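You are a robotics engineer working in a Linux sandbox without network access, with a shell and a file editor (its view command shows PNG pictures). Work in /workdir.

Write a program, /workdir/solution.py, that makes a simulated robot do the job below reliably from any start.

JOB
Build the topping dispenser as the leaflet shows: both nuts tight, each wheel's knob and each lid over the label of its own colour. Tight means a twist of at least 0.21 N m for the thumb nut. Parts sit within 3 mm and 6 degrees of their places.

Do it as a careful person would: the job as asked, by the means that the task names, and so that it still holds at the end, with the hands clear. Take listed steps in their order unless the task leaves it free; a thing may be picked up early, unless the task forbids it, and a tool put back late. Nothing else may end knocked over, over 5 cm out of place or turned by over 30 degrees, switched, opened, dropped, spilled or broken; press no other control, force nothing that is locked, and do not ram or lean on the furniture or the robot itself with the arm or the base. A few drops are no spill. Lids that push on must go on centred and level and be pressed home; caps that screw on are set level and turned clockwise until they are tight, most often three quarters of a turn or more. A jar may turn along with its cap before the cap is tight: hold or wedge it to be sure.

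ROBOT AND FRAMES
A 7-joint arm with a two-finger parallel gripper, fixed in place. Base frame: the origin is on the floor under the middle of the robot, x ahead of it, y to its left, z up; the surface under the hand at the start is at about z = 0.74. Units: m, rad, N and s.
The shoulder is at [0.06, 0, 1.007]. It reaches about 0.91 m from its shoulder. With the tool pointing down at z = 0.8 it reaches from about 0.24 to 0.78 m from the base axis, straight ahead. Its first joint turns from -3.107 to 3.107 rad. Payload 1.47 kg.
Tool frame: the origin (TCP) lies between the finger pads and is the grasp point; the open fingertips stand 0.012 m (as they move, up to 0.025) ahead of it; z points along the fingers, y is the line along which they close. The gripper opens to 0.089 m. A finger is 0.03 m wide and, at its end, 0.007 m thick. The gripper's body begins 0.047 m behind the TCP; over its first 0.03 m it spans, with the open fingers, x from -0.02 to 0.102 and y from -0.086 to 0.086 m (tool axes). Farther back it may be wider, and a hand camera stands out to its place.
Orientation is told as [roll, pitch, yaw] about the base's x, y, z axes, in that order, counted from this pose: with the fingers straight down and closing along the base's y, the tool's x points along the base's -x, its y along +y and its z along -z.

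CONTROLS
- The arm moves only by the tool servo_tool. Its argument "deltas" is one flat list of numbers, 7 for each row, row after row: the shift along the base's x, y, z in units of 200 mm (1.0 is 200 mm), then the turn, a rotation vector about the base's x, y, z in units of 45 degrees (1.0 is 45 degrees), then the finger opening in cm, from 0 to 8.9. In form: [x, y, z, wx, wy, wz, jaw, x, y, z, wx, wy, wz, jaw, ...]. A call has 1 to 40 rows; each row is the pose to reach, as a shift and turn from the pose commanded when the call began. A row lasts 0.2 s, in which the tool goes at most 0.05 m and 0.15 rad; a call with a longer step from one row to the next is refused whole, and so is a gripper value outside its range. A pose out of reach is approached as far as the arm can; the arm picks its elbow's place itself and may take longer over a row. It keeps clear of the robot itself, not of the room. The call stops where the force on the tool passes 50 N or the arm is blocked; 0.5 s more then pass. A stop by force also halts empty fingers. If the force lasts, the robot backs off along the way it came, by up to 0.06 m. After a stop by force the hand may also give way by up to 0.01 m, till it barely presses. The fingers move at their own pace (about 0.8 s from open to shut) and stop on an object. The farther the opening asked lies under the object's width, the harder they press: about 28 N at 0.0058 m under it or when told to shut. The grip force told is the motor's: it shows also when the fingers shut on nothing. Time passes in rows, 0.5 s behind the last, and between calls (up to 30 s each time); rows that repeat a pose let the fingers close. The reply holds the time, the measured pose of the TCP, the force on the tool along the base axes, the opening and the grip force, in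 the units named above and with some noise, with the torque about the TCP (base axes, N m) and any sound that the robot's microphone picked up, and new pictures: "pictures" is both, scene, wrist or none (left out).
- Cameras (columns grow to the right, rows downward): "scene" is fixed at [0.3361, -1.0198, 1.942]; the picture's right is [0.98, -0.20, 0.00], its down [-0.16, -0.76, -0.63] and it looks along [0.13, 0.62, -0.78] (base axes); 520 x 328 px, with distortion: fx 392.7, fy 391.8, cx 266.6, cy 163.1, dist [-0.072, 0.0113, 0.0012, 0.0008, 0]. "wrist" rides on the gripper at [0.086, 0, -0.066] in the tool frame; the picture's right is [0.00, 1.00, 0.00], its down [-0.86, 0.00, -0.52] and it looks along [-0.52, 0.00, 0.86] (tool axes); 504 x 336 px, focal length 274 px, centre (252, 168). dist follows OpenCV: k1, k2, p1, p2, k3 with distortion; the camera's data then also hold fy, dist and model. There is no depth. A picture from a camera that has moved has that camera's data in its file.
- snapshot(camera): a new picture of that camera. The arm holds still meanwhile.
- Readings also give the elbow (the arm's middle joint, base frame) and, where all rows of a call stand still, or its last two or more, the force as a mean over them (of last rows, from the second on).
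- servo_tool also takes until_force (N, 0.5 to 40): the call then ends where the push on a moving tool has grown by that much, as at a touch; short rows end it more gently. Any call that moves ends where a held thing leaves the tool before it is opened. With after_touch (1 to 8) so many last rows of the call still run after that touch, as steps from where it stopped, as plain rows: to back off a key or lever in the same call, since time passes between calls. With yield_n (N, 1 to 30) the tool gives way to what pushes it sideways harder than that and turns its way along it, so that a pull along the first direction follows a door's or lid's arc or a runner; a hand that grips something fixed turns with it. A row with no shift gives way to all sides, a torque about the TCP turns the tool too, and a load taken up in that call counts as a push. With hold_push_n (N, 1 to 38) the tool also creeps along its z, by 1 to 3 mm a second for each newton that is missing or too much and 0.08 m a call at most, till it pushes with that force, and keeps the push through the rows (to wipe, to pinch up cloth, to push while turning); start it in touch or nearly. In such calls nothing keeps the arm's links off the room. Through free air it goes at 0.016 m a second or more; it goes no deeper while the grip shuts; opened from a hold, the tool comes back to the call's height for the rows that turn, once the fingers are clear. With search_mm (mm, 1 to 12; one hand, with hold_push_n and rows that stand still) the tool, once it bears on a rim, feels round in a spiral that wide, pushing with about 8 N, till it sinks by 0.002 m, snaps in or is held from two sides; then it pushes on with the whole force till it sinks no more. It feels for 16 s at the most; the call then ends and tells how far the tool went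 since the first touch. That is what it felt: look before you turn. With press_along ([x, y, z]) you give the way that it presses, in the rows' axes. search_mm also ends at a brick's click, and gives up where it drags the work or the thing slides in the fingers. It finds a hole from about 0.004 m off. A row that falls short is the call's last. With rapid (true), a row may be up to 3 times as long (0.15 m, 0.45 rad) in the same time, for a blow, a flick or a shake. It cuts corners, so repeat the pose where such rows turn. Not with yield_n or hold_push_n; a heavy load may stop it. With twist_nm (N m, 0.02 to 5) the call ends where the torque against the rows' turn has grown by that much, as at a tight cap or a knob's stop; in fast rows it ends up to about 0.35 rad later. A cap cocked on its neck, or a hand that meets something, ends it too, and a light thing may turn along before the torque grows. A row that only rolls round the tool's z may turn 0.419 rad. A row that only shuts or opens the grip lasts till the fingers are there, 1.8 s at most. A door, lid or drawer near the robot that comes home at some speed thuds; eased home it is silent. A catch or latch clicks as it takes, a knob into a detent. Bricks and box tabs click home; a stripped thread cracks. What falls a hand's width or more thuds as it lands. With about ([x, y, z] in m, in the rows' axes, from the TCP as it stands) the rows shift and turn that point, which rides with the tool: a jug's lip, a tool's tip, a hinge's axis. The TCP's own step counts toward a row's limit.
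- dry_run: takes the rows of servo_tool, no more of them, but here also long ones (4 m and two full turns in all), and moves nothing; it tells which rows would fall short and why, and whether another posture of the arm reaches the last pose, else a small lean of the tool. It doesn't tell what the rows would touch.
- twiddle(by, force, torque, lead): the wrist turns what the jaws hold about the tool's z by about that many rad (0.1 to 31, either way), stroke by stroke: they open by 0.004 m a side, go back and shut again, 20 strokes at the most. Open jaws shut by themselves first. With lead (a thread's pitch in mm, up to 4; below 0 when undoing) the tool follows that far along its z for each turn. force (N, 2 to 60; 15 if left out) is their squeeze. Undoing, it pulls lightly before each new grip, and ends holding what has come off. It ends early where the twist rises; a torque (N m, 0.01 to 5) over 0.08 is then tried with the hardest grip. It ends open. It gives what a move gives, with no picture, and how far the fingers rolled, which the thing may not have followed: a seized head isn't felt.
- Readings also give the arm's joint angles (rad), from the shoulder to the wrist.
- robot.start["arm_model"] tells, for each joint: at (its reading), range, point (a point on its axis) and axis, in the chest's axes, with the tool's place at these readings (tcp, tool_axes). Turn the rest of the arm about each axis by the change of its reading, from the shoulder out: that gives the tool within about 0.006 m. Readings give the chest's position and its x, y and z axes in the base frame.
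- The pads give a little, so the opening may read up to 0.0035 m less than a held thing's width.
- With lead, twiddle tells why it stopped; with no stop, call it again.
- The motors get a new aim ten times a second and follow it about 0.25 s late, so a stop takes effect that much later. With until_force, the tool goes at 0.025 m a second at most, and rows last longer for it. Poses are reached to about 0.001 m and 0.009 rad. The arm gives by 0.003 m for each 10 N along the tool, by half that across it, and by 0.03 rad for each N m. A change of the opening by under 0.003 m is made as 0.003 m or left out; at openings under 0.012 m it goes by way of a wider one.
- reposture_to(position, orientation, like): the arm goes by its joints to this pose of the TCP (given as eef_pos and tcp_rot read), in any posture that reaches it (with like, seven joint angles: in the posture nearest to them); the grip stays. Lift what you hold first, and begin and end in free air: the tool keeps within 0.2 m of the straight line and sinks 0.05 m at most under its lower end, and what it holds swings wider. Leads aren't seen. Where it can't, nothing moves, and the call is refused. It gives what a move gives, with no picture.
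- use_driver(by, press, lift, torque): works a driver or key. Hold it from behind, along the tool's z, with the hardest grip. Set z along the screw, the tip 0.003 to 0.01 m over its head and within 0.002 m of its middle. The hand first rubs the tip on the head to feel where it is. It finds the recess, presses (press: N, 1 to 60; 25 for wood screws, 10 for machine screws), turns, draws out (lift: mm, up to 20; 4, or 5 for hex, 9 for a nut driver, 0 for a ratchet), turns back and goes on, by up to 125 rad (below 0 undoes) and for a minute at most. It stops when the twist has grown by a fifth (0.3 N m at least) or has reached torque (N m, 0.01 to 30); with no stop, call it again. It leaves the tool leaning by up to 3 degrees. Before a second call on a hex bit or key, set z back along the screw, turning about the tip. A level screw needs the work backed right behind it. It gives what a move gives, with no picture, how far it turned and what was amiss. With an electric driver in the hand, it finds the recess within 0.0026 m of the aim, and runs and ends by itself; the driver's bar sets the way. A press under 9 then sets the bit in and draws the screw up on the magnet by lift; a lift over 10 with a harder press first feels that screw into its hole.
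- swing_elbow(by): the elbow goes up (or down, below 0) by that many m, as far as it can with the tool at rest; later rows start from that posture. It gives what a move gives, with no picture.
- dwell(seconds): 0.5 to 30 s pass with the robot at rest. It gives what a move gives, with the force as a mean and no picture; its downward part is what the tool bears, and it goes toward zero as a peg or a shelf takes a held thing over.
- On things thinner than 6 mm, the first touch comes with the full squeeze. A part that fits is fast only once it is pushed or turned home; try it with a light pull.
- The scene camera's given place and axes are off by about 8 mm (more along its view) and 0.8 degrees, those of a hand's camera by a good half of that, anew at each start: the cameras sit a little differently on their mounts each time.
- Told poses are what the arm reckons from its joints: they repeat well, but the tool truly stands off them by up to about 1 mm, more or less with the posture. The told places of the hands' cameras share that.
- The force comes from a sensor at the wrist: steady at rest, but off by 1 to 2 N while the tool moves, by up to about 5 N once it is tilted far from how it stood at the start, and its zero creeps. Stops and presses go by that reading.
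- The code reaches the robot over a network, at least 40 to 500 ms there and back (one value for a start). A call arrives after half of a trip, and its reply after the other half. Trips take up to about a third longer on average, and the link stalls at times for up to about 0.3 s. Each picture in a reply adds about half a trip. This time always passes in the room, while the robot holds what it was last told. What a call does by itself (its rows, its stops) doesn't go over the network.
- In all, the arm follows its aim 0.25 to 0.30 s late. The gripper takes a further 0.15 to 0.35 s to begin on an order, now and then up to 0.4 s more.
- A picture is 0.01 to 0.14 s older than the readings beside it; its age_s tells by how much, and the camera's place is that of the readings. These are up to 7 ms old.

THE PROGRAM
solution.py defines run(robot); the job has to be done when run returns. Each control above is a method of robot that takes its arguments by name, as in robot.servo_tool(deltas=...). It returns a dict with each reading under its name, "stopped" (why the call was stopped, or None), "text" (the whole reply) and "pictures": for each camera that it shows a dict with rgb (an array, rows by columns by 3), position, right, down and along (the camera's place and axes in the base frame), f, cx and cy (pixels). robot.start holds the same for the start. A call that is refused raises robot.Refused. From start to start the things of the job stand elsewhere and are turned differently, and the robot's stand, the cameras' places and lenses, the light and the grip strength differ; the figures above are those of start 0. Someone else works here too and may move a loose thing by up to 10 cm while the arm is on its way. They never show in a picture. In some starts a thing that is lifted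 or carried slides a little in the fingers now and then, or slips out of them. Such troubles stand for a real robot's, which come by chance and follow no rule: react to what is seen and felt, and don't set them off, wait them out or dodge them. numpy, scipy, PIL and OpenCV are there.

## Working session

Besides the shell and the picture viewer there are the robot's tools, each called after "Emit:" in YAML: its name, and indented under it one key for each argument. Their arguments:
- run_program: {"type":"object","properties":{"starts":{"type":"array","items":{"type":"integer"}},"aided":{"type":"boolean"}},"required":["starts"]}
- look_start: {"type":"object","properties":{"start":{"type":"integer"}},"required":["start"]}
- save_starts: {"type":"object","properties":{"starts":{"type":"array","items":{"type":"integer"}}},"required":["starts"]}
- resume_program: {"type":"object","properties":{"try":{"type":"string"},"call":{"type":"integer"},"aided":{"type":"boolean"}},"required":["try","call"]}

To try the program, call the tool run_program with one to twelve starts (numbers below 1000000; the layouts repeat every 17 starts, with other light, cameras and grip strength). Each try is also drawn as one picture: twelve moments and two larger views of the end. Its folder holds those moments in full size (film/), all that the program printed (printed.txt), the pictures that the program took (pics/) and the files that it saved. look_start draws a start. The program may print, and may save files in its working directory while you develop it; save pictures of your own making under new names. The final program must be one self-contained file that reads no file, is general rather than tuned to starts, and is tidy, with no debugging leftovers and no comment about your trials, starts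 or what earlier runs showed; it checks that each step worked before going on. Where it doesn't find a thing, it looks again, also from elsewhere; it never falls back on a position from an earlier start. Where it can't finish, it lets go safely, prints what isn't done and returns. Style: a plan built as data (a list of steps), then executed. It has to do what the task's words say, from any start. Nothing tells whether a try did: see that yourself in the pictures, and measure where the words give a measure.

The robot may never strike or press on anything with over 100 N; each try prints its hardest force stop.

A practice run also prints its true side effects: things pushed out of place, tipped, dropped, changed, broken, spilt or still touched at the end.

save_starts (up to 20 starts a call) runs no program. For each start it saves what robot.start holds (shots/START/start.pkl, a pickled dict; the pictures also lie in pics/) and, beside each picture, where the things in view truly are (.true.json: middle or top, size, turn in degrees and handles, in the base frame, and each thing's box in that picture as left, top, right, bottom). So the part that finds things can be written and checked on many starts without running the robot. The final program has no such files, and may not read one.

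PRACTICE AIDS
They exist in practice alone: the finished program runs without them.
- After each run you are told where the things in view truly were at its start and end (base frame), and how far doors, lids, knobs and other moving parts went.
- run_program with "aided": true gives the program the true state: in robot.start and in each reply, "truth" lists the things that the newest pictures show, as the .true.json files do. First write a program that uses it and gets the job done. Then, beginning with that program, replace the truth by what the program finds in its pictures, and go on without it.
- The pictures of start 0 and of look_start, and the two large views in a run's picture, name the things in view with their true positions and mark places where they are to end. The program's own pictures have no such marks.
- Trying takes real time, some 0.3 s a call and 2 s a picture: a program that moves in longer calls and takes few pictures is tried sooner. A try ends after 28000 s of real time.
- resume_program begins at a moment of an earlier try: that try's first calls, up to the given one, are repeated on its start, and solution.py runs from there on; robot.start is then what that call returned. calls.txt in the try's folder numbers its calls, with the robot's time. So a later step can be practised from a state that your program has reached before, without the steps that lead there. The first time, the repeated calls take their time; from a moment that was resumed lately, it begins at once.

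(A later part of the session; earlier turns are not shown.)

```bash
cd /workdir && cat src/60_planner.py
```

```text
# ---------------------------------------------------------------- choosing grasps and ways

@dataclass(frozen=True)
class Seat:
    """Where a part belongs, in mm in the stand's frame."""
    kind: Kind
    x: int
    z: float
    y: float = MIDLINE

    def pose(self, stand):
        return stand.pose @ flat(self.x * MM, self.y * MM, self.z * MM)

    def releases(self, stand):
        """The poses in which the part may be let go."""
        return self.pose(stand) @ np.array([flat(z=self.kind.drop * MM, yaw=2 * np.pi * part) for part in steps(self.kind.symmetry)])

    def holds(self, thing, stand):
        """Whether the thing sits here, as far as the camera can tell."""
        place = self.pose(stand)
        offset = thing.middle - carry(place, self.kind.shape.middle)
        yaw = wrap(heading((inverse(place) @ thing.pose)[:, 0]) * self.kind.symmetry) / self.kind.symmetry
        return (length(offset[:2]) < 3.3 * MM and abs(offset[2]) < 2.4 * MM
                and (self.kind is NUT or abs(yaw) < 4 * DEG) and (self.kind is WHEEL or tilt(thing.pose) < 4 * DEG))

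    def takes(self, thing):
        return thing.kind is self.kind and thing.station in (None, self.x)


@dataclass
class Shift:
    """Brings a thing to another place, with the tool starting at this pose: held in the grasp, or pushed if there is none."""
    thing: Thing
    place: np.ndarray
    tool: np.ndarray
    opening: float
    grasp: Grasp = None


def cheapest(costs, count):
    return [i for i in np.argsort(costs)[:count] if np.isfinite(costs[i])]


class Planner:
    """Finds grasps, parking places and routes that keep the hand and the arm clear of things."""

    def __init__(self, arm, scene, seats):
        self.arm, self.scene, self.seats = arm, scene, seats
        self.whim, self.chance = 0.0, np.random.default_rng(0)

    def room(self, tools, opening, things, load=()):
        """For each pose of the tool, the least gap round the hand, the forearm and the load's points."""
        spheres = np.vstack([hand_spheres(opening), *(np.r_[point, 0] for point in load)])
        posture = self.arm.links(tools)
        forearm = posture.wrist[:, None] + np.linspace(0, 0.7, 6)[:, None] * (posture.elbow - posture.wrist)[:, None]
        centres = np.hstack([spheres[:, :3] @ tools[:, :3, :3].transpose(0, 2, 1) + tools[:, None, :3, 3], forearm])
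        radii = np.r_[spheres[:, 3], [0.075] * 6]
        gaps = centres[..., 2] - self.scene.table
        for thing in things:
            low, high = thing.points.min(0), thing.points.max(0)
            close = np.maximum(low - centres, centres - high).max(-1) < radii + 0.03
            gaps[close] = np.minimum(gaps[close], thing.distance(centres[close]))
        return (gaps - radii).min(1)

    def strain(self, tools, width, things):
        """How awkward it is to come to each of these poses from above and grip; infinite where it cannot be done.

        After a failure the whim adds some chance, so that another way gets tried.
        """
        posture, raised = self.arm.links(tools), self.arm.links(frame(0.2 * UP) @ tools)
        stretch, lean = posture.stretch, np.arccos(np.clip(-tools[:, 2, 2], -1, 1))
        spin = np.maximum(np.abs(posture.spin), np.abs(raised.spin))
        fine = ((stretch < Arm.STRETCH) & (stretch > np.minimum(0.16 + 0.4 * lean, 0.34) - 0.1 * self.whim)
                & (posture.bend > 0.15) & (lean < Arm.LEAN) & (spin < Arm.SPIN))
        room = np.where(fine, 1.0, 0.0)
        for back, up in ((0, 0), (0.02, 0), (0.045, 0), (HOVER, 0), (HOVER, 0.06), (HOVER, 0.12)):
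            way = frame(up * UP) @ backed_off(tools[room > 1.5 * MM], back)
            room[room > 1.5 * MM] = np.minimum(room[room > 1.5 * MM], self.room(way, width + PLAY, things))
        strain = (np.maximum(1 - room / (7 * MM), 0) + 20 * np.maximum(stretch - 0.62, 0) + 3 * np.maximum(0.3 - stretch, 0)
                  + 0.03 * spin + np.maximum(spin - 2.6, 0) + np.maximum(np.abs(posture.spin - raised.spin) - 1, 0)
                  + lean + self.whim * self.chance.random(len(tools)))
        return np.where(room > 1.5 * MM, strain, np.inf)

    def costs(self, kind, pose, things, onward=0.0):
        """The cost of each of a kind's grasps for a part at this pose, with the cost of what is to follow."""
        widths, tools = np.array([grasp.width for grasp in kind.grasps]), pose @ np.array([grasp.tool for grasp in kind.grasps])
        costs = np.array([grasp.cost for grasp in kind.grasps]) + onward
        for width in set(widths):
            chosen = (widths == width) & np.isfinite(costs)
            costs[chosen] += self.strain(tools[chosen], width, things)
        return costs

    def before(self, seat):
        """The dispenser as it will be when the seat's turn comes."""
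        stand = self.scene.stand
        return [stand, *(Thing(each.kind, each.pose(stand)) for each in self.seats[:self.seats.index(seat)])]

    def seats_for(self, thing):
        return [seat for seat in self.seats if seat.takes(thing) and seat not in self.scene.filled]

    def seating_costs(self, seat):
        """The cost of ending in the seat with each grasp."""
        turned, things = seat.releases(self.scene.stand), self.before(seat)
        return np.array([self.strain(turned @ grasp.tool, grasp.width, things).min() if grasp.upright else np.inf
                         for grasp in seat.kind.grasps])

    @staticmethod
    def leans(kind, lying):
        """How far the hand leans in each grasp of a part that lies so; infinite where it would meet the table."""
        def lean(grasp):
            tool, spheres = lying @ grasp.tool, hand_spheres(grasp.width + PLAY)
            clear = (carry(tool, spheres[:, :3])[:, 2] - spheres[:, 3]).min() > 1.5 * MM
            return np.pi - tilt(tool) if clear and np.pi - tilt(tool) < Arm.LEAN else np.inf

        return np.array([lean(grasp) for grasp in kind.grasps])

    def best_grasp(self, thing, onward=0.0):
        """The cost of the best grasp for the thing where it lies, and that grasp."""
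        costs = self.costs(thing.kind, thing.pose, self.scene.without(thing), onward)
        return costs.min(), thing.kind.grasps[costs.argmin()]

    # ---- getting at parts that cannot be taken as they lie

    def gets_cut_off(self, thing):
        """Whether the dispenser will keep the hand from the thing when its turn comes."""
        things = self.scene.without(*self.scene.loose()) + self.before(self.seats_for(thing)[-1])
        return not np.isfinite(self.costs(thing.kind, thing.pose, things)).any()

    def parking_places(self, thing, lying, others):
        """Poses for the thing, lying so on bare table; the roomiest and handiest first."""
        chart = self.scene.chart
        edge = ndimage.distance_transform_edt(self.scene.bare) * Chart.CELL
        free = np.minimum(6 * edge, ndimage.distance_transform_edt(~self.scene.covered(others)) * Chart.CELL)
        spots = chart.places(8 * np.argwhere(free[::8, ::8] > 0.025)[:, ::-1])
        poses = np.tile([flat(z=self.scene.table, yaw=2 * np.pi * part) for part in steps(18)], (len(spots), 1, 1))
        poses[:, :2, 3] = np.repeat(spots, 18, 0)
        outline = np.unique(carry(lying, thing.kind.shape.filling)[:, :2].round(3), axis=0)
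        cells = chart.cells(outline @ poses[:, :2, :2].transpose(0, 2, 1) + poses[:, None, :2, 3])
        gap = free[cells[..., 1], cells[..., 0]].min(1)
        radius, way = (np.linalg.norm(poses[:, :2, 3] - point[:2], axis=1) for point in (self.arm.shoulder, thing.middle))
        order = np.argsort(3 * np.abs(radius - 0.57) + 0.8 * way - 15 * np.minimum(gap, 0.06))
        return poses[order[gap[order] > 10 * MM]] @ lying

    def stages(self, thing):
        """The ways to let the thing go that bring it nearer to standing upright, and last the way that it lies."""
        kind = thing.kind
        stages = [(np.eye(3), 0), *(stage for stage in kind.stages if tilt(stage[0]) < tilt(thing.pose) - 25 * DEG)]
        if tilt(thing.pose) > 50 * DEG:
            stages.append((thing.pose[:3, :3], MM))
        return list(itertools.starmap(kind.lying, stages))

    def parking(self, thing, others, avoid):
        """A grasp and a place from where the thing can be taken to its seat, or else be stood up."""
        kind, seats = thing.kind, self.seats_for(thing)
        picks, future = self.costs(kind, thing.pose, others), self.before(seats[-1])
        stages = [(lying, self.leans(kind, lying)) for lying in self.stages(thing) if np.isfinite(picks).any()]
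        for lying, leans in stages:
            further = [other_leans for other, other_leans in stages if tilt(other) < tilt(lying) - 25 * DEG]
            later = np.min(further, 0) if tilt(lying) > 62 * DEG else 0.0 if tilt(lying) else self.seating_costs(seats[0])
            firsts = cheapest(picks + leans, 10)
            later = later + np.array([grasp.cost for grasp in kind.grasps])
            seconds = cheapest(later + leans, 12)
            places = self.parking_places(thing, lying, [*others, *avoid]) if firsts and seconds else ()
            for batch in (places[i:i + 200] for i in range(0, len(places), 200)):
                costs = picks[firsts, None] + self.strains(kind, firsts, batch, others)
                fine = np.isfinite(costs).any(0)
                costs[:, fine] += (later[seconds, None] + self.strains(kind, seconds, batch[fine], [*others, *future])).min(0)
                which, where = np.unravel_index(costs.argmin(), costs.shape)
                if np.isfinite(costs[which, where]):
                    grasp = kind.grasps[firsts[which]]
                    return Shift(thing, batch[where], thing.pose @ grasp.tool, grasp.width + PLAY, grasp)
        return None

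    def strains(self, kind, indices, places, things):
        return np.array([self.strain(places @ kind.grasps[i].tool, kind.grasps[i].width, things) for i in indices])

    def refuge(self, thing, tool, width, origin):
        """A place to put down a thing that is held with the tool at this pose in its frame; at worst where it came from."""
        others = self.scene.without(thing)
        for stage in [(np.eye(3), 0), *thing.kind.stages, (thing.pose[:3, :3], 0)]:
            places = self.parking_places(thing, thing.kind.lying(*stage), others)[:1500]
            costs = self.strain(places @ tool, width, others) + np.arange(len(places)) / 1000
            if np.isfinite(costs).any():
                return places[costs.argmin()]
        return origin

    def pushing(self, thing, others, avoid):
        """A push with the fingers that slides the thing over the table to where it can be gripped."""
        inward, jam = heading(self.arm.shoulder - thing.middle), min(thing.gap(others), 0) - 2 * MM
        along, useful = heading(thing.pose[:, 0]), np.min([self.leans(thing.kind, lying) for lying in self.stages(thing)], 0)
        if not avoid and np.isfinite(self.costs(thing.kind, thing.pose, others, useful)).any():
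            return None
        for distance, angle in itertools.product((0.06, 0.1, 0.15, 0.2), sorted(range(-165, 181, 15), key=abs)):
            way = turn((along + 15 * DEG * np.round((inward - along) / (15 * DEG)) + angle * DEG) * UP)[:, 0]
            path = [Thing(thing.kind, shifted(thing.pose, part * distance * way)) for part in steps(distance / 0.015)]
            column, row = self.scene.chart.cells(path[-1].middle)
            if (self.scene.area[row, column] and all(each.gap(others) > jam for each in path) and path[-1].gap(avoid) > 0
                    and all(np.isfinite(self.costs(thing.kind, each.pose, others, useful)).any() for each in path[-2:])):
                opening = np.clip(0.4 * np.ptp(thing.points @ np.cross(UP, way)), 0.016, 0.07)
                tools = self.pushers(thing, way, opening)
                costs = self.strain(tools, opening - PLAY, [thing, *others]) + 20 * tools[:, 2, 3]
                for part in steps(3):
                    costs += self.strain(frame(part * (distance + 0.01) * way) @ tools, opening - PLAY, others) / 3
                if np.isfinite(costs).any():
                    return Shift(thing, path[-1].pose, tools[costs.argmin()], opening)
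        return None

    def pushers(self, thing, way, opening):
        """Poses with the fingertips low down and just behind the thing."""
        tools, fingers = [], hand_spheres(opening)
        fingers = fingers[fingers[:, 2] > 0]
        for lean, spin in itertools.product((0, 20, 30, 40, 50, -20, -35), range(0, 360, 90)):
            rotation = turn(lean * DEG * np.cross(UP, way)) @ turn((heading(way) + spin * DEG) * UP) @ FINGERS_DOWN
            tips = np.r_[fingertip(opening) * rotation[:2, 2], (fingers[:, :3] @ rotation[2] - fingers[:, 3]).min()]
            tools += [frame(np.r_[thing.middle[:2], thing.points[:, 2].min() + height] - back * way - tips, rotation)
                      for back in np.arange(0.01, 0.22, 0.005) for height in (5 * MM, 17 * MM)]
        tools = np.array(tools)
        return tools[self.room(frame(0.016 * way) @ tools, opening, [thing]) < -MM]

    def remedy(self, thing):
        """A shift of the thing, or of one in its way, that helps toward taking it to its seat."""
        def shift_of(part, away=(), avoid=()):
            others = self.scene.without(part, *away)
            return self.parking(part, others, avoid) or self.pushing(part, others, avoid)

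        around = sorted((other for other in self.scene.loose() if other is not thing), key=lambda other: other.gap([thing]))
        for count in range(min(len(around), 6) + 1):
            shift = shift_of(thing, around[:count])
            if shift and count:
                needed = Thing(HAND, shift.tool), Thing(thing.kind, shift.place)
                shift = next(filter(None, (shift_of(other, (), needed) for other in around[count - 1::-1])), None)
                if not shift:
                    break
            if shift:
                return shift
        raise Trouble(f"there is no way to take the {thing.kind.name}")

    # ---- routes

    def gaps(self, poses, things, load=()):
        return self.room(np.array(poses), max(self.arm.opening, self.arm.jaw), things, load)

    def lifted(self, pose):
        """The pose, raised till there is ample room round the hand and the wrist is clear of the robot."""
        poses = self.arm.drawn_in([shifted(pose, rise * UP) for rise in np.arange(0, 0.3, 0.015)])
        poses = poses[self.arm.links(poses).stretch > 0.22]
        return poses[np.argmax(np.minimum(self.gaps(poses, self.scene.things), 0.025))]

    def route(self, goal):
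        """For the empty hand: up, across above all loose things and whatever else is on the way, and down."""
        start, things = self.arm.aim, self.scene.things
        if near(start, goal, 0.12, 5 * DEG) and self.gaps(self.arm.line(start, goal, 0.01), things).min() > 0.012:
            return self.arm.line(start, goal, 0.04)
        for height in max(start[2, 3], goal[2, 3], self.scene.table + 0.145) + np.arange(0, 0.32, 0.02):
            up, over = (shifted(pose, (height - pose[2, 3]) * UP) for pose in (start, goal))
            across = self.arm.arc(up, over)
            if self.gaps(across, things).min() > 0.022:
                break
        return self.with_ends([up, *across], goal)

    def with_ends(self, across, goal):
        """Adds the way straight up to the first pose and straight down from the last, with a halt at the corners."""
        rise, fall = self.arm.line(self.arm.aim, across[0], 0.04), self.arm.line(across[-1], goal, 0.04)
        return ((rise + rise[-1:] if across[0][2, 3] > self.arm.aim[2, 3] + 3 * MM else []) + across[1:]
                + (across[-1:] + fall if across[-1][2, 3] > goal[2, 3] + MM else []))

    def carrying_route(self, goal, thing, load):
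        """With a part in hand: low and over bare table for as long as can be, so that a fall does the least harm."""
        start, things, chart = self.arm.aim, self.scene.without(thing), self.scene.chart
        hazards = self.scene.hazards(things)
        margin = np.clip(self.gaps([goal], things, load)[0] - 4 * MM, 0.01, 0.02)

        def risk(poses):
            points = load @ poses[:, :3, :3].transpose(0, 2, 1) + poses[:, None, :3, 3]
            cells = chart.cells(points)
            harm = hazards[cells[..., 1], cells[..., 0]].mean(1) * (points[..., 2].min(1) - self.scene.table + 0.02)
            return np.linalg.norm(np.diff(poses[:, :3, 3], axis=0), axis=1) @ (harm[1:] + harm[:-1])

        ways = [self.ground_way(corners, goal, load) for corners in self.detours(start[:2, 3], goal[:2, 3])]
        ways = [self.over_things(way, goal, things, load, margin) for way in [ways[0], *sorted(ways[1:], key=risk)[:4]]]
        return self.with_ends(list(min(ways, key=lambda way: risk(np.array([start, *way, goal])))), goal)

    def detours(self, start, goal):
        """The corners of ways over the table: the straight one, and others that come to the goal from all sides."""
        shoulder = self.arm.shoulder[:2]
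        ways = [[start, start + 0.9 * (goal - start), goal]]
        for angle, far, aside in itertools.product(range(0, 360, 45), (0.11, 0.15), (-0.12, -0.06, 0, 0.06, 0.12)):
            gate = goal + far * (self.scene.stand.pose[:3, :3] @ turn(angle * DEG * UP))[:2, 0]
            corners = [(start + gate) / 2 + aside * unit(gate - start)[::-1] * (1, -1), gate]
            if all(0.28 < length(corner - shoulder) < 0.72 for corner in corners):
                ways.append([start, *corners, goal])
        return ways

    def ground_way(self, corners, goal, load):
        """Poses along the corners with the load just above the table. The hand has done its turning by the last corner."""
        a, b = self.arm.ends(self.arm.aim, goal)
        lengths = np.linalg.norm(np.diff(corners, axis=0), axis=1) + MM
        turned = np.minimum(np.r_[0, np.cumsum(lengths)] / lengths[:-1].sum(), 1)
        stops = [np.r_[heading(out), length(out), (a + part * (b - a))[2:]]
                 for out, part in zip(corners - self.arm.shoulder[:2], turned)]
        stops[-2][3] = np.clip(b[3] + stops[-2][0] - b[0], -3, 3)
        figures = stops[:1]
        for (one, other), distance in zip(itertools.pairwise(stops), lengths):
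            bearing, _, _, spin, *lean = other - one
            figures += [one + part * (other - one) for part in steps(max(distance / 0.03, length((bearing - spin, *lean)) / 0.135))]
        poses = np.array([self.arm.pose_at(*each) for each in figures])
        poses[:, 2, 3] = self.scene.table + 0.035 - (poses[:, 2, :3] @ load.T).min(1)
        return poses

    def over_things(self, poses, goal, things, load, margin):
        """Raises the poses to a way that climbs no sooner and no higher than the things beneath it ask for."""
        rises = np.arange(0, 0.33, 0.015)
        trials = self.arm.drawn_in(np.vstack([frame(rise * UP) @ poses for rise in rises]))
        tight = self.gaps(trials, things, load).reshape(len(rises), -1) < margin
        heights = poses[:, 2, 3] + (tight * (rises[:, None] + rises[1])).max(0)
        heights[0], heights[-1] = self.arm.aim[2, 3], goal[2, 3]
        along = np.r_[0, np.cumsum(np.linalg.norm(np.diff(poses[:, :2, 3], axis=0), axis=1))]
        heights = (heights - 2 * np.maximum(np.abs(along - along[:, None]) - 0.032, 0)).max(1)
        poses = poses.copy()
        poses[:, 2, 3] = np.minimum(np.maximum.accumulate(heights), np.maximum.accumulate(heights[::-1])[::-1])
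        return self.arm.drawn_in(poses)
```

```bash
cd /workdir && cat src/10_geom.py src/27_kinds.py src/30_view.py
```

```text
import itertools
from dataclasses import dataclass, field
from functools import cached_property, lru_cache

import cv2
import numpy as np
from scipy import ndimage
from scipy.spatial.transform import Rotation

MM = 0.001
DEG = np.pi / 180
AHEAD, LEFT, UP = np.eye(3)
FINGERS_DOWN = np.diag([-1.0, 1.0, -1.0])


# ---------------------------------------------------------------- frames

def turn(vector):
    return cv2.Rodrigues(np.asarray(vector, float))[0]


def turn_vector(matrix):
    return Rotation.from_matrix(matrix[:3, :3]).as_rotvec()


def frame(position=(0, 0, 0), rotation=None):
    pose = np.eye(4)
    pose[:3, 3] = position
    if rotation is not None:
        pose[:3, :3] = rotation
    return pose


def flat(x=0.0, y=0.0, z=0.0, yaw=0.0):
    return frame((x, y, z), turn((0, 0, yaw)))


def inverse(pose):
    return frame(-pose[:3, :3].T @ pose[:3, 3], pose[:3, :3].T)


def carry(pose, points):
    return np.asarray(points, float) @ pose[:3, :3].T + pose[:3, 3]


def shifted(pose, by):
    return frame(pose[:3, 3] + by, pose[:3, :3])


def nudged(pose, step, pivot):
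    """The pose after a shift step[:3] and a turn step[3:] about the pivot."""
    rotation = turn(step[3:])
    return frame(pivot + step[:3] + rotation @ (pose[:3, 3] - pivot), rotation @ pose[:3, :3])


def difference(start, goal):
    """The shift and the turn that lead from one pose to another."""
    return goal[:3, 3] - start[:3, 3], turn_vector(goal[:3, :3] @ start[:3, :3].T)


def between(start, goal, part):
    return nudged(start, part * np.concatenate(difference(start, goal)), start[:3, 3])


def near(one, other, distance, angle):
    shift, swing = difference(one, other)
    return length(shift) < distance and length(swing) < angle


def straight(start, goal, distance, angle=0.125):
    """Poses from start to goal that are at most this far apart."""
    shift, swing = difference(start, goal)
    return [between(start, goal, part) for part in steps(max(length(shift) / distance, length(swing) / angle))]


def wrap(angle):
    return (angle + np.pi) % (2 * np.pi) - np.pi


def heading(vector):
    return np.arctan2(vector[1], vector[0])


def unit(vector):
    return vector / (np.linalg.norm(vector, axis=-1, keepdims=True) + 1e-12)


def length(vector):
    return float(np.linalg.norm(vector))


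def tilt(pose):
    return float(np.arctan2(length(pose[:2, 2]), pose[2, 2]))


def steps(count):
    """Even fractions that end at 1, at least so many."""
    count = max(1, int(np.ceil(count)))
    return np.arange(1, count + 1) / count


@lru_cache
def hand_spheres(opening):
    """Spheres that wrap the fingers, the gripper and the camera: rows of x, y, z and radius in the tool's frame."""
    half, tip = opening / MM / 2, fingertip(opening) / MM
    spheres = [(0, 0, -z, r) for z, r in ((100, 45), (135, 48), (175, 62), (225, 56), (270, 58))]
    spheres += [(88, 0, -72, 27), (62, 0, -102, 21)]
    for side in (-1, 1):
        spheres += [(0, side * (half / 2 + 22), -88, 25), (0, side * 22, -67, 22)]
        for back, r, count in ((3.5, 3.5, 4), (11, 4, 4), (19, 4.5, 4), (27, 6, 3), (36, 8, 3), (47, 13, 2), (60, 21, 1)):
            spheres += [(x, side * (half + r), tip - back, r) for x in np.linspace(-1, 1, count) * max(15 - r, 0)]
    return np.array(spheres) * MM


@dataclass(eq=False)
class Grasp:
    """The tool's pose in a part's frame. Parts are mounted with upright grasps; leaning ones reach farther."""
    tool: np.ndarray
    width: float
    upright: bool
    cost: float


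ALONG_Y, ALONG_X, ALL_ROUND = (0, 180), (90, 270), range(0, 360, 15)
LEANS = (15, 28, 40, 50, 58, -15, -28)


def grasps(width, point, headings, leans=(0, *LEANS), toward_camera=0, cost=0.0):
    """Grasps whose fingers reach down to the point. At heading 0 they close along y, with the camera toward -x."""
    found = []
    for angle, lean in itertools.product(np.multiply(headings, DEG), np.multiply(leans, DEG)):
        upright = turn(angle * UP) @ FINGERS_DOWN
        rotation = upright @ turn(lean * LEFT)
        touch = np.array([-11 * MM * np.clip(lean / (45 * DEG), -1, 1), 0, fingertip(width * MM)])
        dip = (15 * MM - abs(touch[0])) * abs(np.sin(lean))
        position = (point + toward_camera * upright[:, 0]) * MM + dip * UP - rotation @ touch
        found.append(Grasp(frame(position, rotation), width * MM, lean == 0, cost))
    return found


def off_centre(width, z, offsets, leans=(0, *LEANS)):
    """Grasps across a long part, so far to either side of its middle."""
    return [grasp for offset in offsets for side in (-1, 1)
            for grasp in grasps(width, (side * offset, 0, z), ALONG_Y, leans, cost=offset / 50)]


def overturned(upright, height):
    """The same grasps for a part of this height that lies upside down."""
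    flip = frame(height * MM * UP, turn(np.pi * AHEAD))
    return [Grasp(flip @ grasp.tool, grasp.width, False, 0.8) for grasp in upright]


def rescues(width, point, headings, reaches=((0, 4),), leans=range(-170, 181, 10)):
    """Grasps from all round the point, for a part that has fallen over; it lies so far aside and behind the fingertips."""
    found = []
    for angle, lean, (aside, behind) in itertools.product(headings, leans, reaches):
        rotation = turn(angle * DEG * UP) @ FINGERS_DOWN @ turn(lean * DEG * LEFT)
        touch = aside * MM, 0, fingertip(width * MM) - behind * MM
        found.append(Grasp(frame(np.multiply(point, MM) - rotation @ touch, rotation), width * MM, False,
                           0.8 + 0.02 * (abs(aside) - behind)))
    return found


def attitudes(tilts, headings=(0,)):
    """Upright, and tipped by each of the tilts toward each of the headings."""
    return [np.eye(3)] + [turn(by * DEG * AHEAD) @ turn(angle * DEG * UP) for by in tilts for angle in headings]


def stages(tilts_and_heights, headings=(0, 90)):
    return [(attitude, height * MM) for by, height in tilts_and_heights for attitude in attitudes((by,), headings)[1:]]


ASKEW = attitudes((6, 13, 22), (0, 60, 90, 120)) + attitudes((34, 48), (0, 25, 155))[1:]
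ANY_WAY = attitudes((18, 35, 50, 64, 78, 90, 106, 125, 145, 163), range(0, 180, 30)) + attitudes((180,))[1:]


@dataclass(eq=False)
class Kind:
    """A sort of thing.

    entry: how far it slides into its seat; drop: how far above the seat it is let go (mm); push: how hard it is
    pressed home (N); laid: how it lies at first; fallen: how it may lie after a fall; stages: in which attitudes
    and how high it may be let go on the way to standing upright again.
    """
    name: str
    shape: Shape
    count: int = 1
    symmetry: int = 1
    grasps: list = ()
    entry: float = 0
    push: float = 0
    drop: float = 0
    laid: tuple = (frame(),)
    fallen: list = ()
    stages: list = ()

    @property
    def long(self):
        return self.shape.filling[:, 0].max() > 0.1

    def lying(self, attitude, height=0.0):
        """The pose in this attitude with the middle over the origin and the lowest point at the height."""
        middle = attitude @ self.shape.middle
        return frame((*-middle[:2], height - (self.shape.filling @ attitude[2]).min()), attitude)


STAND = Kind("stand", stand_shape())
LEAFLET = Kind("leaflet", leaflet_shape(), laid=(frame(5 * MM * UP, turn(60 * DEG * AHEAD)),))
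HAND = Kind("hand", Shape().bulk(140, 170, -250, 25, x=35))
TRAY = Kind("crumb tray", tray_shape(), 1, 2, entry=6, push=8, fallen=ASKEW, grasps=[
    *grasps(58, (0, 0, 7.5), ALONG_Y, (0,)), *grasps(58, (0, 0, 4.5), ALONG_Y, LEANS),
    *off_centre(58, 7.5, (25, 60, 100), (0,)), *off_centre(58, 4.5, (25, 60, 100), LEANS)])
GRATE = Kind("grate", grate_shape(), 1, 2, entry=4, push=6, drop=9, fallen=ASKEW, grasps=[
    *grasps(51, (0, 0, 6), ALONG_Y, (0,)), *grasps(51, (0, 0, 3), ALONG_Y, LEANS), *grasps(51, (0, 0, 11), ALONG_Y, (0,), cost=1),
    *off_centre(51, 6, (40, 75), (0,)), *off_centre(51, 3, (40, 100))])
BRIDGE = Kind("bridge plate", bridge_shape(), 1, 2, entry=22, push=8, laid=(flat(z=12 * MM), frame()), fallen=ASKEW, grasps=[
    *grasps(58, (0, 0, -6), ALONG_Y, (0,)), *grasps(58, (0, 0, -1), ALONG_Y, (0,), cost=0.4),
    *grasps(58, (0, 0, 2), ALONG_Y, cost=0.6), *off_centre(58, 2, (35, 70), (0,)),
    *grasps(43, (-40, 0, 2), ALONG_X, (0,), cost=1), *grasps(43, (40, 0, 2), ALONG_X, (0,), cost=1)])
NUT = Kind("thumb nut", nut_shape(), 2, 24, entry=8, push=6, drop=6.3, fallen=attitudes((20, 35, 60, 90, 120, 150, 180)),
           stages=stages(((5, 6), (20, 8), (90, 2), (90, 6), (85, 10)), (0,)), grasps=[
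    *grasps(30, (0, 0, 3), ALL_ROUND), *grasps(30, (0, 0, 8), ALL_ROUND, (0, 15, 28, 40), cost=1),
    *overturned(grasps(30, (0, 0, 4), ALL_ROUND), 16),
    *rescues(30, (0, 0, 10), ALL_ROUND, ((0, 3),), (-90, -60, -45, -30, 30, 45, 60, 90))])
CHUTE = Kind("chute", chute_shape(), 3, 2, entry=22, push=12, fallen=ANY_WAY, stages=stages(((90, 0),)), grasps=[
    *grasps(52, (0, 0, 36), ALONG_X), *grasps(52, (0, 0, 46), ALONG_X, (0,), cost=0.4),
    *grasps(58, (0, 0, 34), ALONG_Y), *grasps(58, (0, 0, 46), ALONG_Y, (0,), cost=0.5),
    *rescues(52, (0, 0, 39), ALONG_X), *rescues(58, (0, 0, 39), ALONG_Y)])
WHEEL = Kind("paddle wheel", wheel_shape(), 3, 1, entry=31, fallen=attitudes((-90, -60, -35, -15, 15, 35, 60, 90)), grasps=[
    *grasps(26, (0, -39, 3.5), ALONG_X, (0,)), *grasps(26, (0, -39, 9), ALONG_X, (0,), cost=0.8),
    *grasps(26, (0, -36, 4), ALONG_X, LEANS),
    *grasps(38, (0, 14, 6), ALONG_X, cost=0.8), *grasps(38, (0, 27, 8), ALONG_X, LEANS, cost=1.2),
    *rescues(26, (0, -35, 17), ALONG_X, ((0, 7),), range(-80, 81, 20))])
HOPPER = Kind("hopper", hopper_shape(), 3, 2, entry=9, push=20, fallen=ANY_WAY, stages=stages(((90, 0),)), grasps=[
    *grasps(65, (0, 0, 70), ALONG_Y), *grasps(65, (0, 0, 66), ALONG_Y, (50, 58), -15, 0.4),
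    *grasps(59, (0, 0, 76), ALONG_X, cost=0.2), *grasps(59, (0, 0, 66), ALONG_X, (50, 58), -15, 0.4),
    *rescues(65, (0, 0, 49), ALONG_Y, ((0, 2),)), *rescues(59, (0, 0, 49), ALONG_X, ((0, 2),)),
    *rescues(65, (0, 0, 70), ALONG_Y, ((0, -4),), range(-100, 101, 10)),
    *rescues(59, (0, 0, 70), ALONG_X, ((0, -4),), range(-100, 101, 10))])
LID = Kind("lid", lid_shape(), 3, 2, entry=7, push=20, fallen=ANY_WAY,
           stages=stages(((25, 3), (45, 3), (60, 3), (45, 15), (60, 15), (60, 28), (140, 2))), grasps=[
    *grasps(20, (0, 0, 12.5), ALL_ROUND),
    *rescues(65, (0, 0, 9), ALONG_Y, ((0, 3), (-8, 3))), *rescues(59, (0, 0, 9), ALONG_X, ((0, 3), (-8, 3)))])
PARTS = (BRIDGE, GRATE, TRAY, HOPPER, CHUTE, LID, WHEEL, NUT)


# ---------------------------------------------------------------- pictures and edge fitting

def camera_pose(picture):
    axes = np.c_[picture["right"], picture["down"], picture["along"]]
    return frame(picture["position"], Rotation.from_matrix(axes).as_matrix())


@dataclass
class Eye:
    """The hand camera: its told place on the tool, and how far it truly sits off that."""
    mount: np.ndarray
    error: np.ndarray = field(default_factory=frame)


class View:
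    """One picture of the hand camera."""

    def __init__(self, picture, eye, opening):
        self.eye, self.opening = eye, opening
        self.told = camera_pose(picture)
        self.f, self.centre = picture["f"], np.array([picture["cx"], picture["cy"]]) - 0.5
        self.rgb = np.ascontiguousarray(picture["rgb"])
        self.size = np.array(self.rgb.shape[1::-1])
        smooth = cv2.GaussianBlur(self.rgb.astype(np.float32), (0, 0), 0.6)
        self.slopes = [cv2.Scharr(smooth, -1, dx, 1 - dx) / 32 for dx in (1, 0)]
        self.tool = self.told @ inverse(eye.mount)
        self.fingers = finger_shape(opening), self.tool

    @property
    def pose(self):
        return self.told @ self.eye.error

    def pixels(self, points):
        """Where points given in the camera's frame show."""
        return points[..., :2] / np.maximum(points[..., 2:], 1e-3) * self.f + self.centre

    def project(self, points):
        return self.pixels(carry(inverse(self.pose), points))

    def rays(self, pixels):
        return np.c_[(pixels - self.centre) / self.f, np.ones(len(pixels))] @ self.pose[:3, :3].T

    def on_level(self, pixels, z):
        """Where the pixels' rays meet the level z; those that never do end far away."""
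        rays = self.rays(pixels)
        return self.pose[:3, 3] + rays * ((z - self.pose[2, 3]) / np.minimum(rays[:, 2:], -1e-3))

    def inside(self, pixels, border=3):
        return ((pixels > border) & (pixels < self.size - 1 - border)).all(-1)

    def sees(self, points, others=()):
        """Which points of the base frame are in the picture and not behind the hand or the others."""
        seen = self.inside(self.project(points))
        for shape, pose in [self.fingers, *others]:
            back = inverse(pose)
            seen[seen] = ~shape.hides(carry(back, self.pose[:3, 3]), carry(back, points[seen]), shape.margin)
        return seen

    def colours(self, points, others=()):
        columns, rows = np.round(self.project(points[self.sees(points, others)])).astype(int).T
        return self.rgb[rows, columns].astype(float)

    def sample(self, picture, points):
        """The picture's values where a table of points shows; 0 outside it."""
        return cv2.remap(picture, np.float32(np.clip(self.project(points), -9, 9999)), None, cv2.INTER_NEAREST)

    @cached_property
    def open_sight(self):
        """A picture that is 1 where the room shows and 0 where the hand does."""
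        columns, rows = np.meshgrid(*(np.arange(1.5, count, 4) for count in self.size))
        seen = self.sees(self.pose[:3, 3] + 0.5 * self.rays(np.c_[columns.ravel(), rows.ravel()]))
        return cv2.resize(seen.reshape(rows.shape).astype(np.uint8), tuple(self.size), interpolation=cv2.INTER_NEAREST)

    def steepness(self, points):
        """1 for points that are seen from above, down to 0 for those seen from the side."""
        return np.clip(2.5 * unit(self.pose[:3, 3] - points)[..., 2] - 1.2, 0, 1)

    @cached_property
    def trust(self):
        """How much each pixel counts in a search."""
        columns, rows = np.meshgrid(*(np.arange(count) for count in self.size))
        steep = self.steepness(self.pose[:3, 3] + self.rays(np.c_[columns.ravel(), rows.ravel()]))
        return np.float32(steep.reshape(rows.shape) * self.open_sight)

    @cached_property
    def edges(self):
        """All edge pixels, with their tangents and how clear they are (0..1)."""
        gx, gy = self.slopes
        xx, xy, yy = (gx * gx).sum(2), (gx * gy).sum(2), (gy * gy).sum(2)
        angle, strength = np.arctan2(2 * xy, xx - yy) / 2, np.sqrt(np.hypot(xx - yy, 2 * xy))
        dx, dy = ((16 * strength * wave(angle)).astype(np.int16) for wave in (np.cos, np.sin))
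        at = np.nonzero(cv2.Canny(dx, dy, 40, 60, L2gradient=True) * self.open_sight)
        return np.c_[at[1], at[0]], np.c_[-np.sin(angle[at]), np.cos(angle[at])], clearness(strength[at])

    def edge_strength(self, pixels, normals, offsets):
        """How sharply the colour changes across each spot, at the given offsets along its normal."""
        tangents = normals[:, ::-1] * [1, -1]
        spots = pixels[:, None] + offsets[:, None] * normals[:, None]
        spots = np.vstack([spots + k * tangents[:, None] for k in (-1.3, 0, 1.3)]).astype(np.float32)
        gx, gy = (cv2.remap(slope, spots, None, cv2.INTER_CUBIC).reshape(3, len(pixels), -1, 3).mean(0)
                  for slope in self.slopes)
        nx, ny = normals.T[:, :, None, None]
        across = np.linalg.norm(gx * nx + gy * ny, axis=-1)
        return np.maximum(across - 0.7 * np.linalg.norm(gy * nx - gx * ny, axis=-1), 0)


def clearness(strength):
    return strength ** 2 / (strength ** 2 + 25)


class Trace:
    """The edges of one shape that one view should show, and the edge strength round them."""
    STEP = 0.5

    def __init__(self, view, shape, in_camera, others, reach):
        self.view = view
        eye = inverse(in_camera)[:3, 3]
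        points, tangents, weights = shape.edge_spots(eye)
        keep = view.sees(carry(view.pose @ in_camera, points), others)
        keep[keep] = ~shape.hides(eye, points[keep])
        self.kept = keep
        self.points, self.weights = points[keep], weights[keep]
        self.pixels = view.pixels(carry(in_camera, self.points))
        along = view.pixels(carry(in_camera, self.points + tangents[keep] * MM)) - self.pixels
        self.weights = self.weights * np.minimum(np.linalg.norm(along, axis=1) * 1.5, 1)
        self.normals = unit(along)[:, ::-1] * [1, -1]
        self.offsets = np.arange(-reach - 1, reach + 1.01, self.STEP)
        self.strength = (view.edge_strength(self.pixels, self.normals, self.offsets) if keep.any()
                         else np.zeros((0, len(self.offsets))))

    def moved(self, in_camera):
        return ((self.view.pixels(carry(in_camera, self.points)) - self.pixels) * self.normals).sum(1)

    def nearest_edges(self, spread):
        """For each spot: the offset of the edge that it most likely is, and how clear that edge is (0..1)."""
        left, mid, right = self.strength[:, :-2], self.strength[:, 1:-1], self.strength[:, 2:]
        clear = clearness(mid) * ((mid >= left) & (mid > right))
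        best = (clear * mid ** 0.25 * np.exp(-0.5 * (self.offsets[1:-1] / spread) ** 2)).argmax(1)
        a, b, c, clear = (each[np.arange(len(best)), best] for each in (left, mid, right, clear))
        return self.offsets[best + 1] + self.STEP * np.clip((c - a) / (2 * (2 * b - a - c) + 1e-6), -1, 1), clear


def fit_edges(items, place, doubt, reaches=(4, 3, 2, 2), start=None):
    """Fits parameters so that modelled edges meet those in the pictures.

    items: (view, shape, others); place(x) gives each item's pose in its camera; doubt: the spread
    expected of each parameter. Returns x, the share of the edges that were met, and x's covariance.
    """
    doubt = np.asarray(doubt, float)
    x = np.zeros(len(doubt)) if start is None else np.array(start, float)
    share, normal = 0.0, np.eye(len(x))
    for reach in reaches:
        traces = [Trace(view, shape, pose, others, reach) for (view, shape, others), pose in zip(items, place(x))]
        weights = np.concatenate([trace.weights for trace in traces])
        if len(weights) < 8:
            return x, 0.0, np.diag(doubt ** 2)
        offsets, clear = np.hstack([trace.nearest_edges(0.6 * reach) for trace in traces])
        slopes = np.array([np.concatenate([trace.moved(pose) for trace, pose in zip(traces, place(x + step))])
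                           for step in np.diag(doubt * 1e-3)]).T * 1e3
        step = np.zeros(len(x))
        for width in np.linspace(reach, max(reach / 4, 0.5), 4):
            trust = 0.3 * weights * clear / (1 + ((offsets - slopes @ step) / width) ** 2) ** 2
            normal = slopes.T @ (slopes * trust[:, None]) + np.eye(len(x))
            step = np.linalg.solve(normal, slopes.T @ (trust * offsets) - x / doubt)
        x = x + step * doubt
        share = np.average(clear * np.exp(-0.5 * ((offsets - slopes @ step) / 0.8) ** 2), weights=weights + 1e-9)
    return x, share, np.linalg.inv(normal) * np.outer(doubt, doubt)


def refine(shape, pose, views, others, doubt, reaches=(4, 3, 2, 2)):
    """The pose nearby at which the shape best meets the views, and the share of its edges that it meets there."""
    pivot, backs = carry(pose, shape.middle), [inverse(view.pose) for view in views]
    if not views:
        return pose, 0.0
    step, share, _ = fit_edges([(view, shape, others) for view in views],
                               lambda x: backs @ nudged(pose, x, pivot), doubt, reaches)
    return nudged(pose, step, pivot), share


def spread(across, upward, tilting, turning):
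    """The doubt about a pose, from mm and degrees."""
    return np.array([across * MM, across * MM, upward * MM, tilting * DEG, tilting * DEG, turning * DEG]) + 1e-6
```

```bash
cd /workdir && cat dev/sub.py && cat dev/t_sim.py && cat dev/trace.py && cat dev/wrap.py && cat dev/build.sh && cat dev/t_cand.py
```

```text
def sub(f,a,b):
    f='/workdir/src/'+[x for x in __import__('os').listdir('/workdir/src') if x.startswith(str(f))][0] if isinstance(f,int) else f
    s=open(f).read(); assert s.count(a)==1,(f,a,s.count(a)); open(f,'w').write(s.replace(a,b))
def block(n,start,end,new):
    f='/workdir/src/'+[x for x in __import__('os').listdir('/workdir/src') if x.startswith(str(n))][0]; s=open(f).read(); a=s.index(start); b=s.index(end,a+1); open(f,'w').write(s[:a]+new+s[b:])
"""kinematic dry run of the job logic with perfect perception: python dev/t_sim.py 1 4 10 | RUN"""
import sys; sys.path.insert(0,'/workdir/dev')
from lib import *
from types import SimpleNamespace as NS
KINDS={k.name:k for k in PARTS+(STAND,LEAFLET)}
def scene_from_state(st,sc):
    sc.things=[Thing(KINDS[a],b,c,d) for a,b,c,d in st['things']]; sc.stand=sc.things[0]
    for k,v in st['attrs'].items(): setattr(sc,k,v)
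    low,size=st['chart']; sc.chart=Chart([],low,low+1,sc.table); sc.chart.size=size; sc.bare=np.unpackbits(st['bare'])[:size.prod()].reshape(size[::-1])>0
    sc.area=np.unpackbits(st['area'])[:size.prod()].reshape(size[::-1])>0 if 'area' in st else sc.chart.hull(np.vstack([t.points for t in sc.things if t.kind is not LEAFLET]))
def scene_from_truth(i,s):
    for t in truth(i):
        k=[k for k in PARTS+(STAND,) if t['name'].endswith(k.name)][0]
        st={'purple':-80,'orange':0,'green':80}.get(t['name'].split()[0])
        s.things.append(Thing(k,flat(*t['centre'][:2],.752 if k is BRIDGE else .74,t['yaw']*DEG),st,mounted=k is STAND))
        if k is STAND: s.stand=s.things[-1]
    s.chart=Chart([],(0,-.8),(1.2,.8),.74); s.area=s.chart.hull(np.vstack([t.points for t in s.things]))
    s.bare=s.area&~s.covered([s.stand])&~s.covered(s.loose(BRIDGE),REST_OVERHANG)
    rng=np.random.default_rng(i)
    while s.missing():
        k=s.missing()[0]; t=Thing(k,flat(rng.uniform(.33,.76),rng.uniform(-.5,.5),.74),s.lacking(k)[0])
        if t.gap(s.things)>.02: s.things.append(t)
class Sim(Job):
    def __init__(s,i):
        if str(i).isdigit(): start=pickle.load(open(f'/workdir/shots/{i}/start.pkl','rb'))
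        else: L=load_log(i); start=L[0]['reply']
        Job.__init__(s,NS(start=start),BASE_SEATS+UPPER_SEATS); s.out=[]; s.rows=0; s.track=[]; s.worst=(1,''); s.reach=0; s.carries=[]
        scene_from_truth(int(i),s.scene) if str(i).isdigit() else scene_from_state([l for l in L if l['name']=='state'][0],s.scene)
        s.all=list(s.scene.things); a=s.arm
        def call(control,aim=None,**k):
            if control=='reposture_to': aim=frame(k['position'],Rotation.from_euler('xyz',k['orientation']).as_matrix()@FINGERS_DOWN)
            if control=='twiddle': return 'torque'
            if control=='servo_tool':
                R=np.reshape(k['deltas'],(-1,7)); P=np.array([nudged(a.aim,np.r_[r[:3]*.2,r[3:6]*45*DEG],a.aim[:3,3]) for r in R]); s.rows+=len(R)+4
                po=a.links(P); s.reach=max(s.reach,po.stretch.max()); sp=np.unwrap(np.r_[a.reply['joint angles'][6],po.spin])
                if np.abs(sp).max()>3.05: s.out.append(f'SPIN {sp[::4].round(1)} {s.held and s.held.kind.name} {[f.name for f in __import__("traceback").extract_stack()][3:-4]}')
                if s.going:
                    load=carry(s.in_hand,s.held.kind.shape.filling) if s.held else ()
                    Q=[q for x,y in itertools.pairwise([a.aim,*P]) for q in straight(x,y,.008)]
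                    g=s.planner.gaps(Q,s.scene.without(s.held),load); g0=min(g[0],g[-1])
                    if g.min()<min(g0-.002,.008): s.out.append(f'CLOSE {g.min()*1000:.0f} {s.held and s.held.kind.name}')
                    if s.held: s.carries.append((s.held.kind.name,np.array([a.aim,*P])@s.in_hand))
            a.aim=a.pose=aim; a.opening=s.grasp.width if s.held else max(a.jaw,s.w) if a.jaw<s.w-.005 else a.jaw
            po=a.links(aim[None]); a.reply={'stopped':None,'joint angles':[a.polar(aim)[0],0,0,0,0,0,po.spin[0]],'elbow':po.elbow[0]}
        a.call=call; a.look=lambda:None; s.w=0; s.going=False
        s.scene.fit=lambda t,*x,**k:(t.pose,1.); s.scene.follow_dispenser=lambda v:1.; s.scene.gone=lambda *x:False
    def go(s,g): s.going=True; Job.go(s,g); s.going=False
    def check_grip(s,v): s.held.pose=s.arm.pose@s.in_hand
    def pick(s,t,g): s.w=g.width; Job.pick(s,t,g); s.w=0
    def search(s,p):
        for t in s.all:
            if t not in s.scene.things:
                if s.last.grasp is None: t.pose=s.last.place
                elif t.kind is LID and tilt(t.pose)<1.2: t.pose=flat(*t.middle[:2],s.scene.table,.3)
                s.scene.things.append(t)
    def rearrange(s,sh):
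        s.last=sh; r=lambda p:length((p[:3,3]-s.arm.shoulder)[:2])
        s.out.append(f"{'park' if sh.grasp else 'PUSH'} {sh.thing.kind.name} r{r(sh.thing.pose):.2f}>{r(sh.place):.2f} lean{180-tilt(sh.tool)/DEG:.0f}"+(f' tilt {tilt(sh.thing.pose)/DEG:.0f}>{tilt(sh.place)/DEG:.0f}' if tilt(sh.thing.pose)>.3 else '')+(' early' if not s.seat else ''))
        Job.rearrange(s,sh)
if __name__=='__main__':
    for i in sys.argv[1:]:
        j=Sim(i); j.straighten_up(); t0=time.time()
        for title,action,*args in PLAN[3:-1]:
            try: getattr(j,action.__name__)(*args)
            except Trouble as e: j.out.append(f'TROUBLE {title}: {e}'); break
        print(i,f'cpu {time.time()-t0:.0f} move {j.rows*.2:.0f}s reach {j.reach:.3f}',' | '.join(j.out),flush=True)


# ---- dev tracing
import functools
NOTE = open('note.txt', 'w')
def note(*a):
    print(f'[{REC.n}]', *a, file=NOTE, flush=True)
def delta(a, b):
    d = inverse(a) @ b
    return f'{np.round(d[:3,3]*1000,1)} {np.round(turn_vector(d)/DEG,1)}'
def hook(cls, name, after=None, before=None):
    if not hasattr(cls, name): return
    f = getattr(cls, name)
    @functools.wraps(f)
    def g(self, *a, **k):
        st = before(self, *a, **k) if before else None
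        r = f(self, *a, **k)
        if after: after(self, r, st, *a, **k)
        return r
    setattr(cls, name, g)
    for i, p in enumerate(PLAN):
        if p[1] is f: PLAN[i] = (p[0], g, *p[2:])
def extra(reply):
    skip = ('time_s', 'eef_pos', 'tcp_rot', 'joint angles', 'elbow', 'chest', 'gripper_force')
    return ' | '.join(l for l in reply['text'].split('\n') if not l.startswith(skip))
KINDS = {k.name: k for k in PARTS + (STAND, LEAFLET)}
SHAPES = {id(k.shape): n for n, k in KINDS.items()}
_init = Trouble.__init__
def _t(self, *a): _init(self, *a); note('TROUBLE', *a)
Trouble.__init__ = _t
hook(View, '__init__', lambda s, r, st, *a: setattr(s, 'n', REC.n))
def rec_fit(view, things, tag): LOG.append(dict(name='fit', n=view.n, dt=0, tag=tag, error=view.eye.error, items=[(t.kind.name, p) for t, p in things]))
def _fit(s, r, st, thing, views, *a, **k):
    if len(views) <= 2 and len(a) < 2:
        note('  fit', thing.kind.name, delta(thing.pose, r[0]), round(r[1], 2), '| in stand', show(inverse(s.stand.pose) @ r[0]) if s.stand else '')
        rec_fit(views[-1], [(thing, r[0])], 'fit')
hook(Scene, 'fit', _fit)
hook(Scene, 'calibrate', lambda s, r, st, v, *a: note('cal', round(r, 2), delta(frame(), v[0].eye.error), show(s.stand.pose)))
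hook(Scene, 'take_stock', lambda s, r, st, *v: note('stock missing', [k.name for k in s.missing()], 'leaflet' * any(t.kind is LEAFLET for t in s.things)))
hook(Job, 'check_grip', lambda s, r, st, v: (note('  grip', s.held.kind.name, delta(frame(), s.in_hand @ inverse(st)), round(r, 2)), rec_fit(v, [(s.held, s.held.pose)], 'grip')), lambda s, v: s.in_hand)
hook(Scene, 'follow_dispenser', lambda s, r, st, v: (note('  disp', delta(st, s.stand.pose), round(r, 2)), rec_fit(v[0], [(t, t.pose) for t in s.built()], 'disp')), lambda s, v: s.stand.pose)
hook(Job, 'pick', lambda s, r, st, t, g: note('  picked', s.arm.opening, s.arm.reply['joint angles']), lambda s, t, g: note(' pick', t.kind.name, show(t.pose), 'cost', round(g.cost, 2), 'w', g.width, 'polar', s.arm.polar(t.pose @ g.tool)))
hook(Job, 'rearrange', None, lambda s, sh: note(' PARK' if sh.grasp else ' PUSH', sh.thing.kind.name, show(sh.thing.pose), 'to', show(sh.place)))
def save_state(s):
    sc = s.scene
    LOG.append(dict(name='state', n=REC.n, dt=0, mount=s.arm.eye.mount, error=s.arm.eye.error, things=[(t.kind.name, t.pose, t.station, t.mounted) for t in sc.things],
                    attrs={k: getattr(sc, k) for k in ('table', 'grey', 'wood', 'labels')}, bare=np.packbits(sc.bare), area=np.packbits(sc.area), chart=(sc.chart.low, sc.chart.size), jaw=s.arm.jaw))
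    save_log()
for _n in ('mount', 'screw_on'): hook(Job, _n, None, lambda s, seat: (note('MOUNT', seat.kind.name, seat.x, 't', s.arm.reply['time_s']), save_state(s)))
hook(Arm, 'feel_to', lambda s, r, st, g, f, *a: note('  feel short', round(r * 1000, 1), delta(g, s.pose), extra(s.reply)))
hook(Arm, 'press', lambda s, r, st, *a, **k: note('  push', a, k, delta(st, s.pose), extra(s.reply)), lambda s, *a, **k: s.pose)
KNOWN = {'time_s', 'eef_pos', 'tcp_rot', 'contact_force', 'torque', 'opening', 'gripper_force', 'joint angles', 'elbow', 'chest position', 'chest axes', 'stopped', 'text', 'pictures', 'truth', 'mean force', "joints allow a turn about the tool's z of", 'arm_model'}
hook(Arm, 'note', lambda s, r, st, reply: (LOG[-1]['name'] == 'twiddle' or any(k not in KNOWN and not k.startswith('stopped in') for k in reply)) and note('  !!', LOG[-1]['name'], reply['time_s'], reply['eef_pos'], extra(reply)))
hook(Job, 'insert', lambda s, r, st, seat: note('  INSERTED', seat.kind.name, round(r * 1000, 1)))
hook(Job, 'recover', None, lambda s: (note(' RECOVER', s.held and s.held.kind.name, show(s.arm.pose), s.arm.opening), save_log()))
hook(Job, 'search', None, lambda s, p: (note(' SEARCH', p), s.scene.chart and save_state(s)))
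hook(Scene, 'review', lambda s, r, st, v: note('  review gone', [(t.kind.name, show(t.pose)) for t in st if t not in s.things], 'new', [(t.kind.name, show(t.pose)) for t in s.things if t not in st], 'missing', [k.name for k in s.missing()]), lambda s, v: list(s.things))
def say(G): return ' | '.join(f'{m:.2f} {np.round(t.middle*1000)} t{tilt(t.pose)/DEG:.0f}' for m, t in G)
hook(Scene, 'weigh', lambda s, r, st, g, v: g and note('  weigh', g[0].kind.name, len(g), say(r[:2])))
hook(Job, 'examine', lambda s, r, st, *a: r and note('  FOUND', s.scene.things[-1].kind.name, s.scene.things[-1].station, say([(0, s.scene.things[-1])])))
hook(Job, 'straighten_up', None, lambda s: note('  straighten', s.arm.reply['joint angles']))
hook(Job, 'confirm', lambda s, r, st, seat, t: note('  CONFIRMED', seat.kind.name, delta(seat.pose(s.scene.stand), t.pose)))
hook(Job, 'inspect', lambda s, r, st: note('INSPECTED t', s.arm.reply['time_s']), lambda s: save_state(s))
hook(Job, 'lower', lambda s, r, st, p: note('  lowered', show(st.pose)), lambda s, p: s.held)


# ================= dev only
import pickle, time, traceback
np.set_printoptions(precision=3, suppress=True, linewidth=200)
LOG = []
def show(p): return f'({p[0,3]*1000:.1f},{p[1,3]*1000:.1f},{p[2,3]*1000:.1f}) yaw {heading(p[:,0])/DEG:.1f} tilt {min(tilt(p),np.pi-tilt(p))/DEG:.1f}'
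def _pack(r):
    r = dict(r)
    r['pictures'] = {k: {**p, 'rgb': cv2.imencode('.png', p['rgb'])[1]} for k, p in (r.get('pictures') or {}).items()}
    return r
class Rec:
    def __init__(s, robot):
        s.r = robot; s.start = robot.start; s.Refused = robot.Refused; s.n = 0; s.t0 = time.time(); s.npic = 0
        LOG.append(dict(n=0, name='start', kw={}, reply=_pack(robot.start), t=0, dt=0))
    def __getattr__(s, name):
        def call(**kw):
            t = time.time(); s.n += 1
            r = getattr(s.r, name)(**kw)
            LOG.append(dict(n=s.n, name=name, kw=kw, reply=_pack(r), t=t - s.t0, dt=time.time() - t))
            return r
        return call
def save_log(): pickle.dump(LOG, open('log.pkl', 'wb'))
_run = run
def run(robot):
    global REC
    REC = Rec(robot); del LOG[1:]
    try: _run(REC)
    except Exception: traceback.print_exc(file=__import__('sys').stdout)
    finally:
        save_log()
#!/bin/bash
# build.sh            -> final solution.py ; build.sh a.py b.py -> with dev files appended
cd /workdir; cat src/*.py "$@" > solution.py; python -m py_compile solution.py && rm -rf __pycache__ && wc -l solution.py
"""all candidates of take_stock with scores; python dev/t_cand.py RUN..."""
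import sys; sys.path.insert(0,'/workdir/dev')
from t_sim import *
def stock_views(d):
    L,eye,V=log_views(d); st=[l for l in L if l['name']=='state'][0]; eye.error=st['error']
    cal=[int(l[1:].split(']')[0]) for l in open(f'/workdir/runs/{d}/note.txt') if ' cal ' in l]
    n0=max(c for c in cal if c<st['n'])
    sc=Scene(); scene_from_state(st,sc)
    return sc,[v for v in V if n0<v.n<=st['n']]
if __name__=='__main__':
  for d in sys.argv[1:]:
    sc,V=stock_views(d); sc.chart=sc.chart_of(V,sc.stand.middle,.8); sc.things=[t for t in sc.things if t.kind in (STAND,LEAFLET)]; out=[]
    for kind in PARTS:
        for t in sc.sightings(sc.chart,kind,least=.36):
            share=sc.fit(t,V,spread(.1,0,0,.1))[1]; ok=share>.5 and t.station in sc.lacking(kind)
            v=sc.best_views(t,V)[0]; c=v.project(t.middle); r=max(np.abs(v.project(t.points)-c).max()*1.5,20)
            im=np.array(Image.fromarray(v.rgb).crop((c[0]-r,c[1]-r,c[0]+r,c[1]+r)).resize((80,80),Image.BICUBIC))
            out.append((kind.name,t.pose,share,ok,im))
            if ok: sc.things.append(t)
    pickle.dump(out,open(f'/tmp/cand_{d}.pkl','wb'))
    print(d,' | '.join(k.name[:6]+' '+' '.join(('' if o[3] else '!')+f'{o[2]*100:.0f}' for o in out if o[0]==k.name) for k in PARTS),flush=True)
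```

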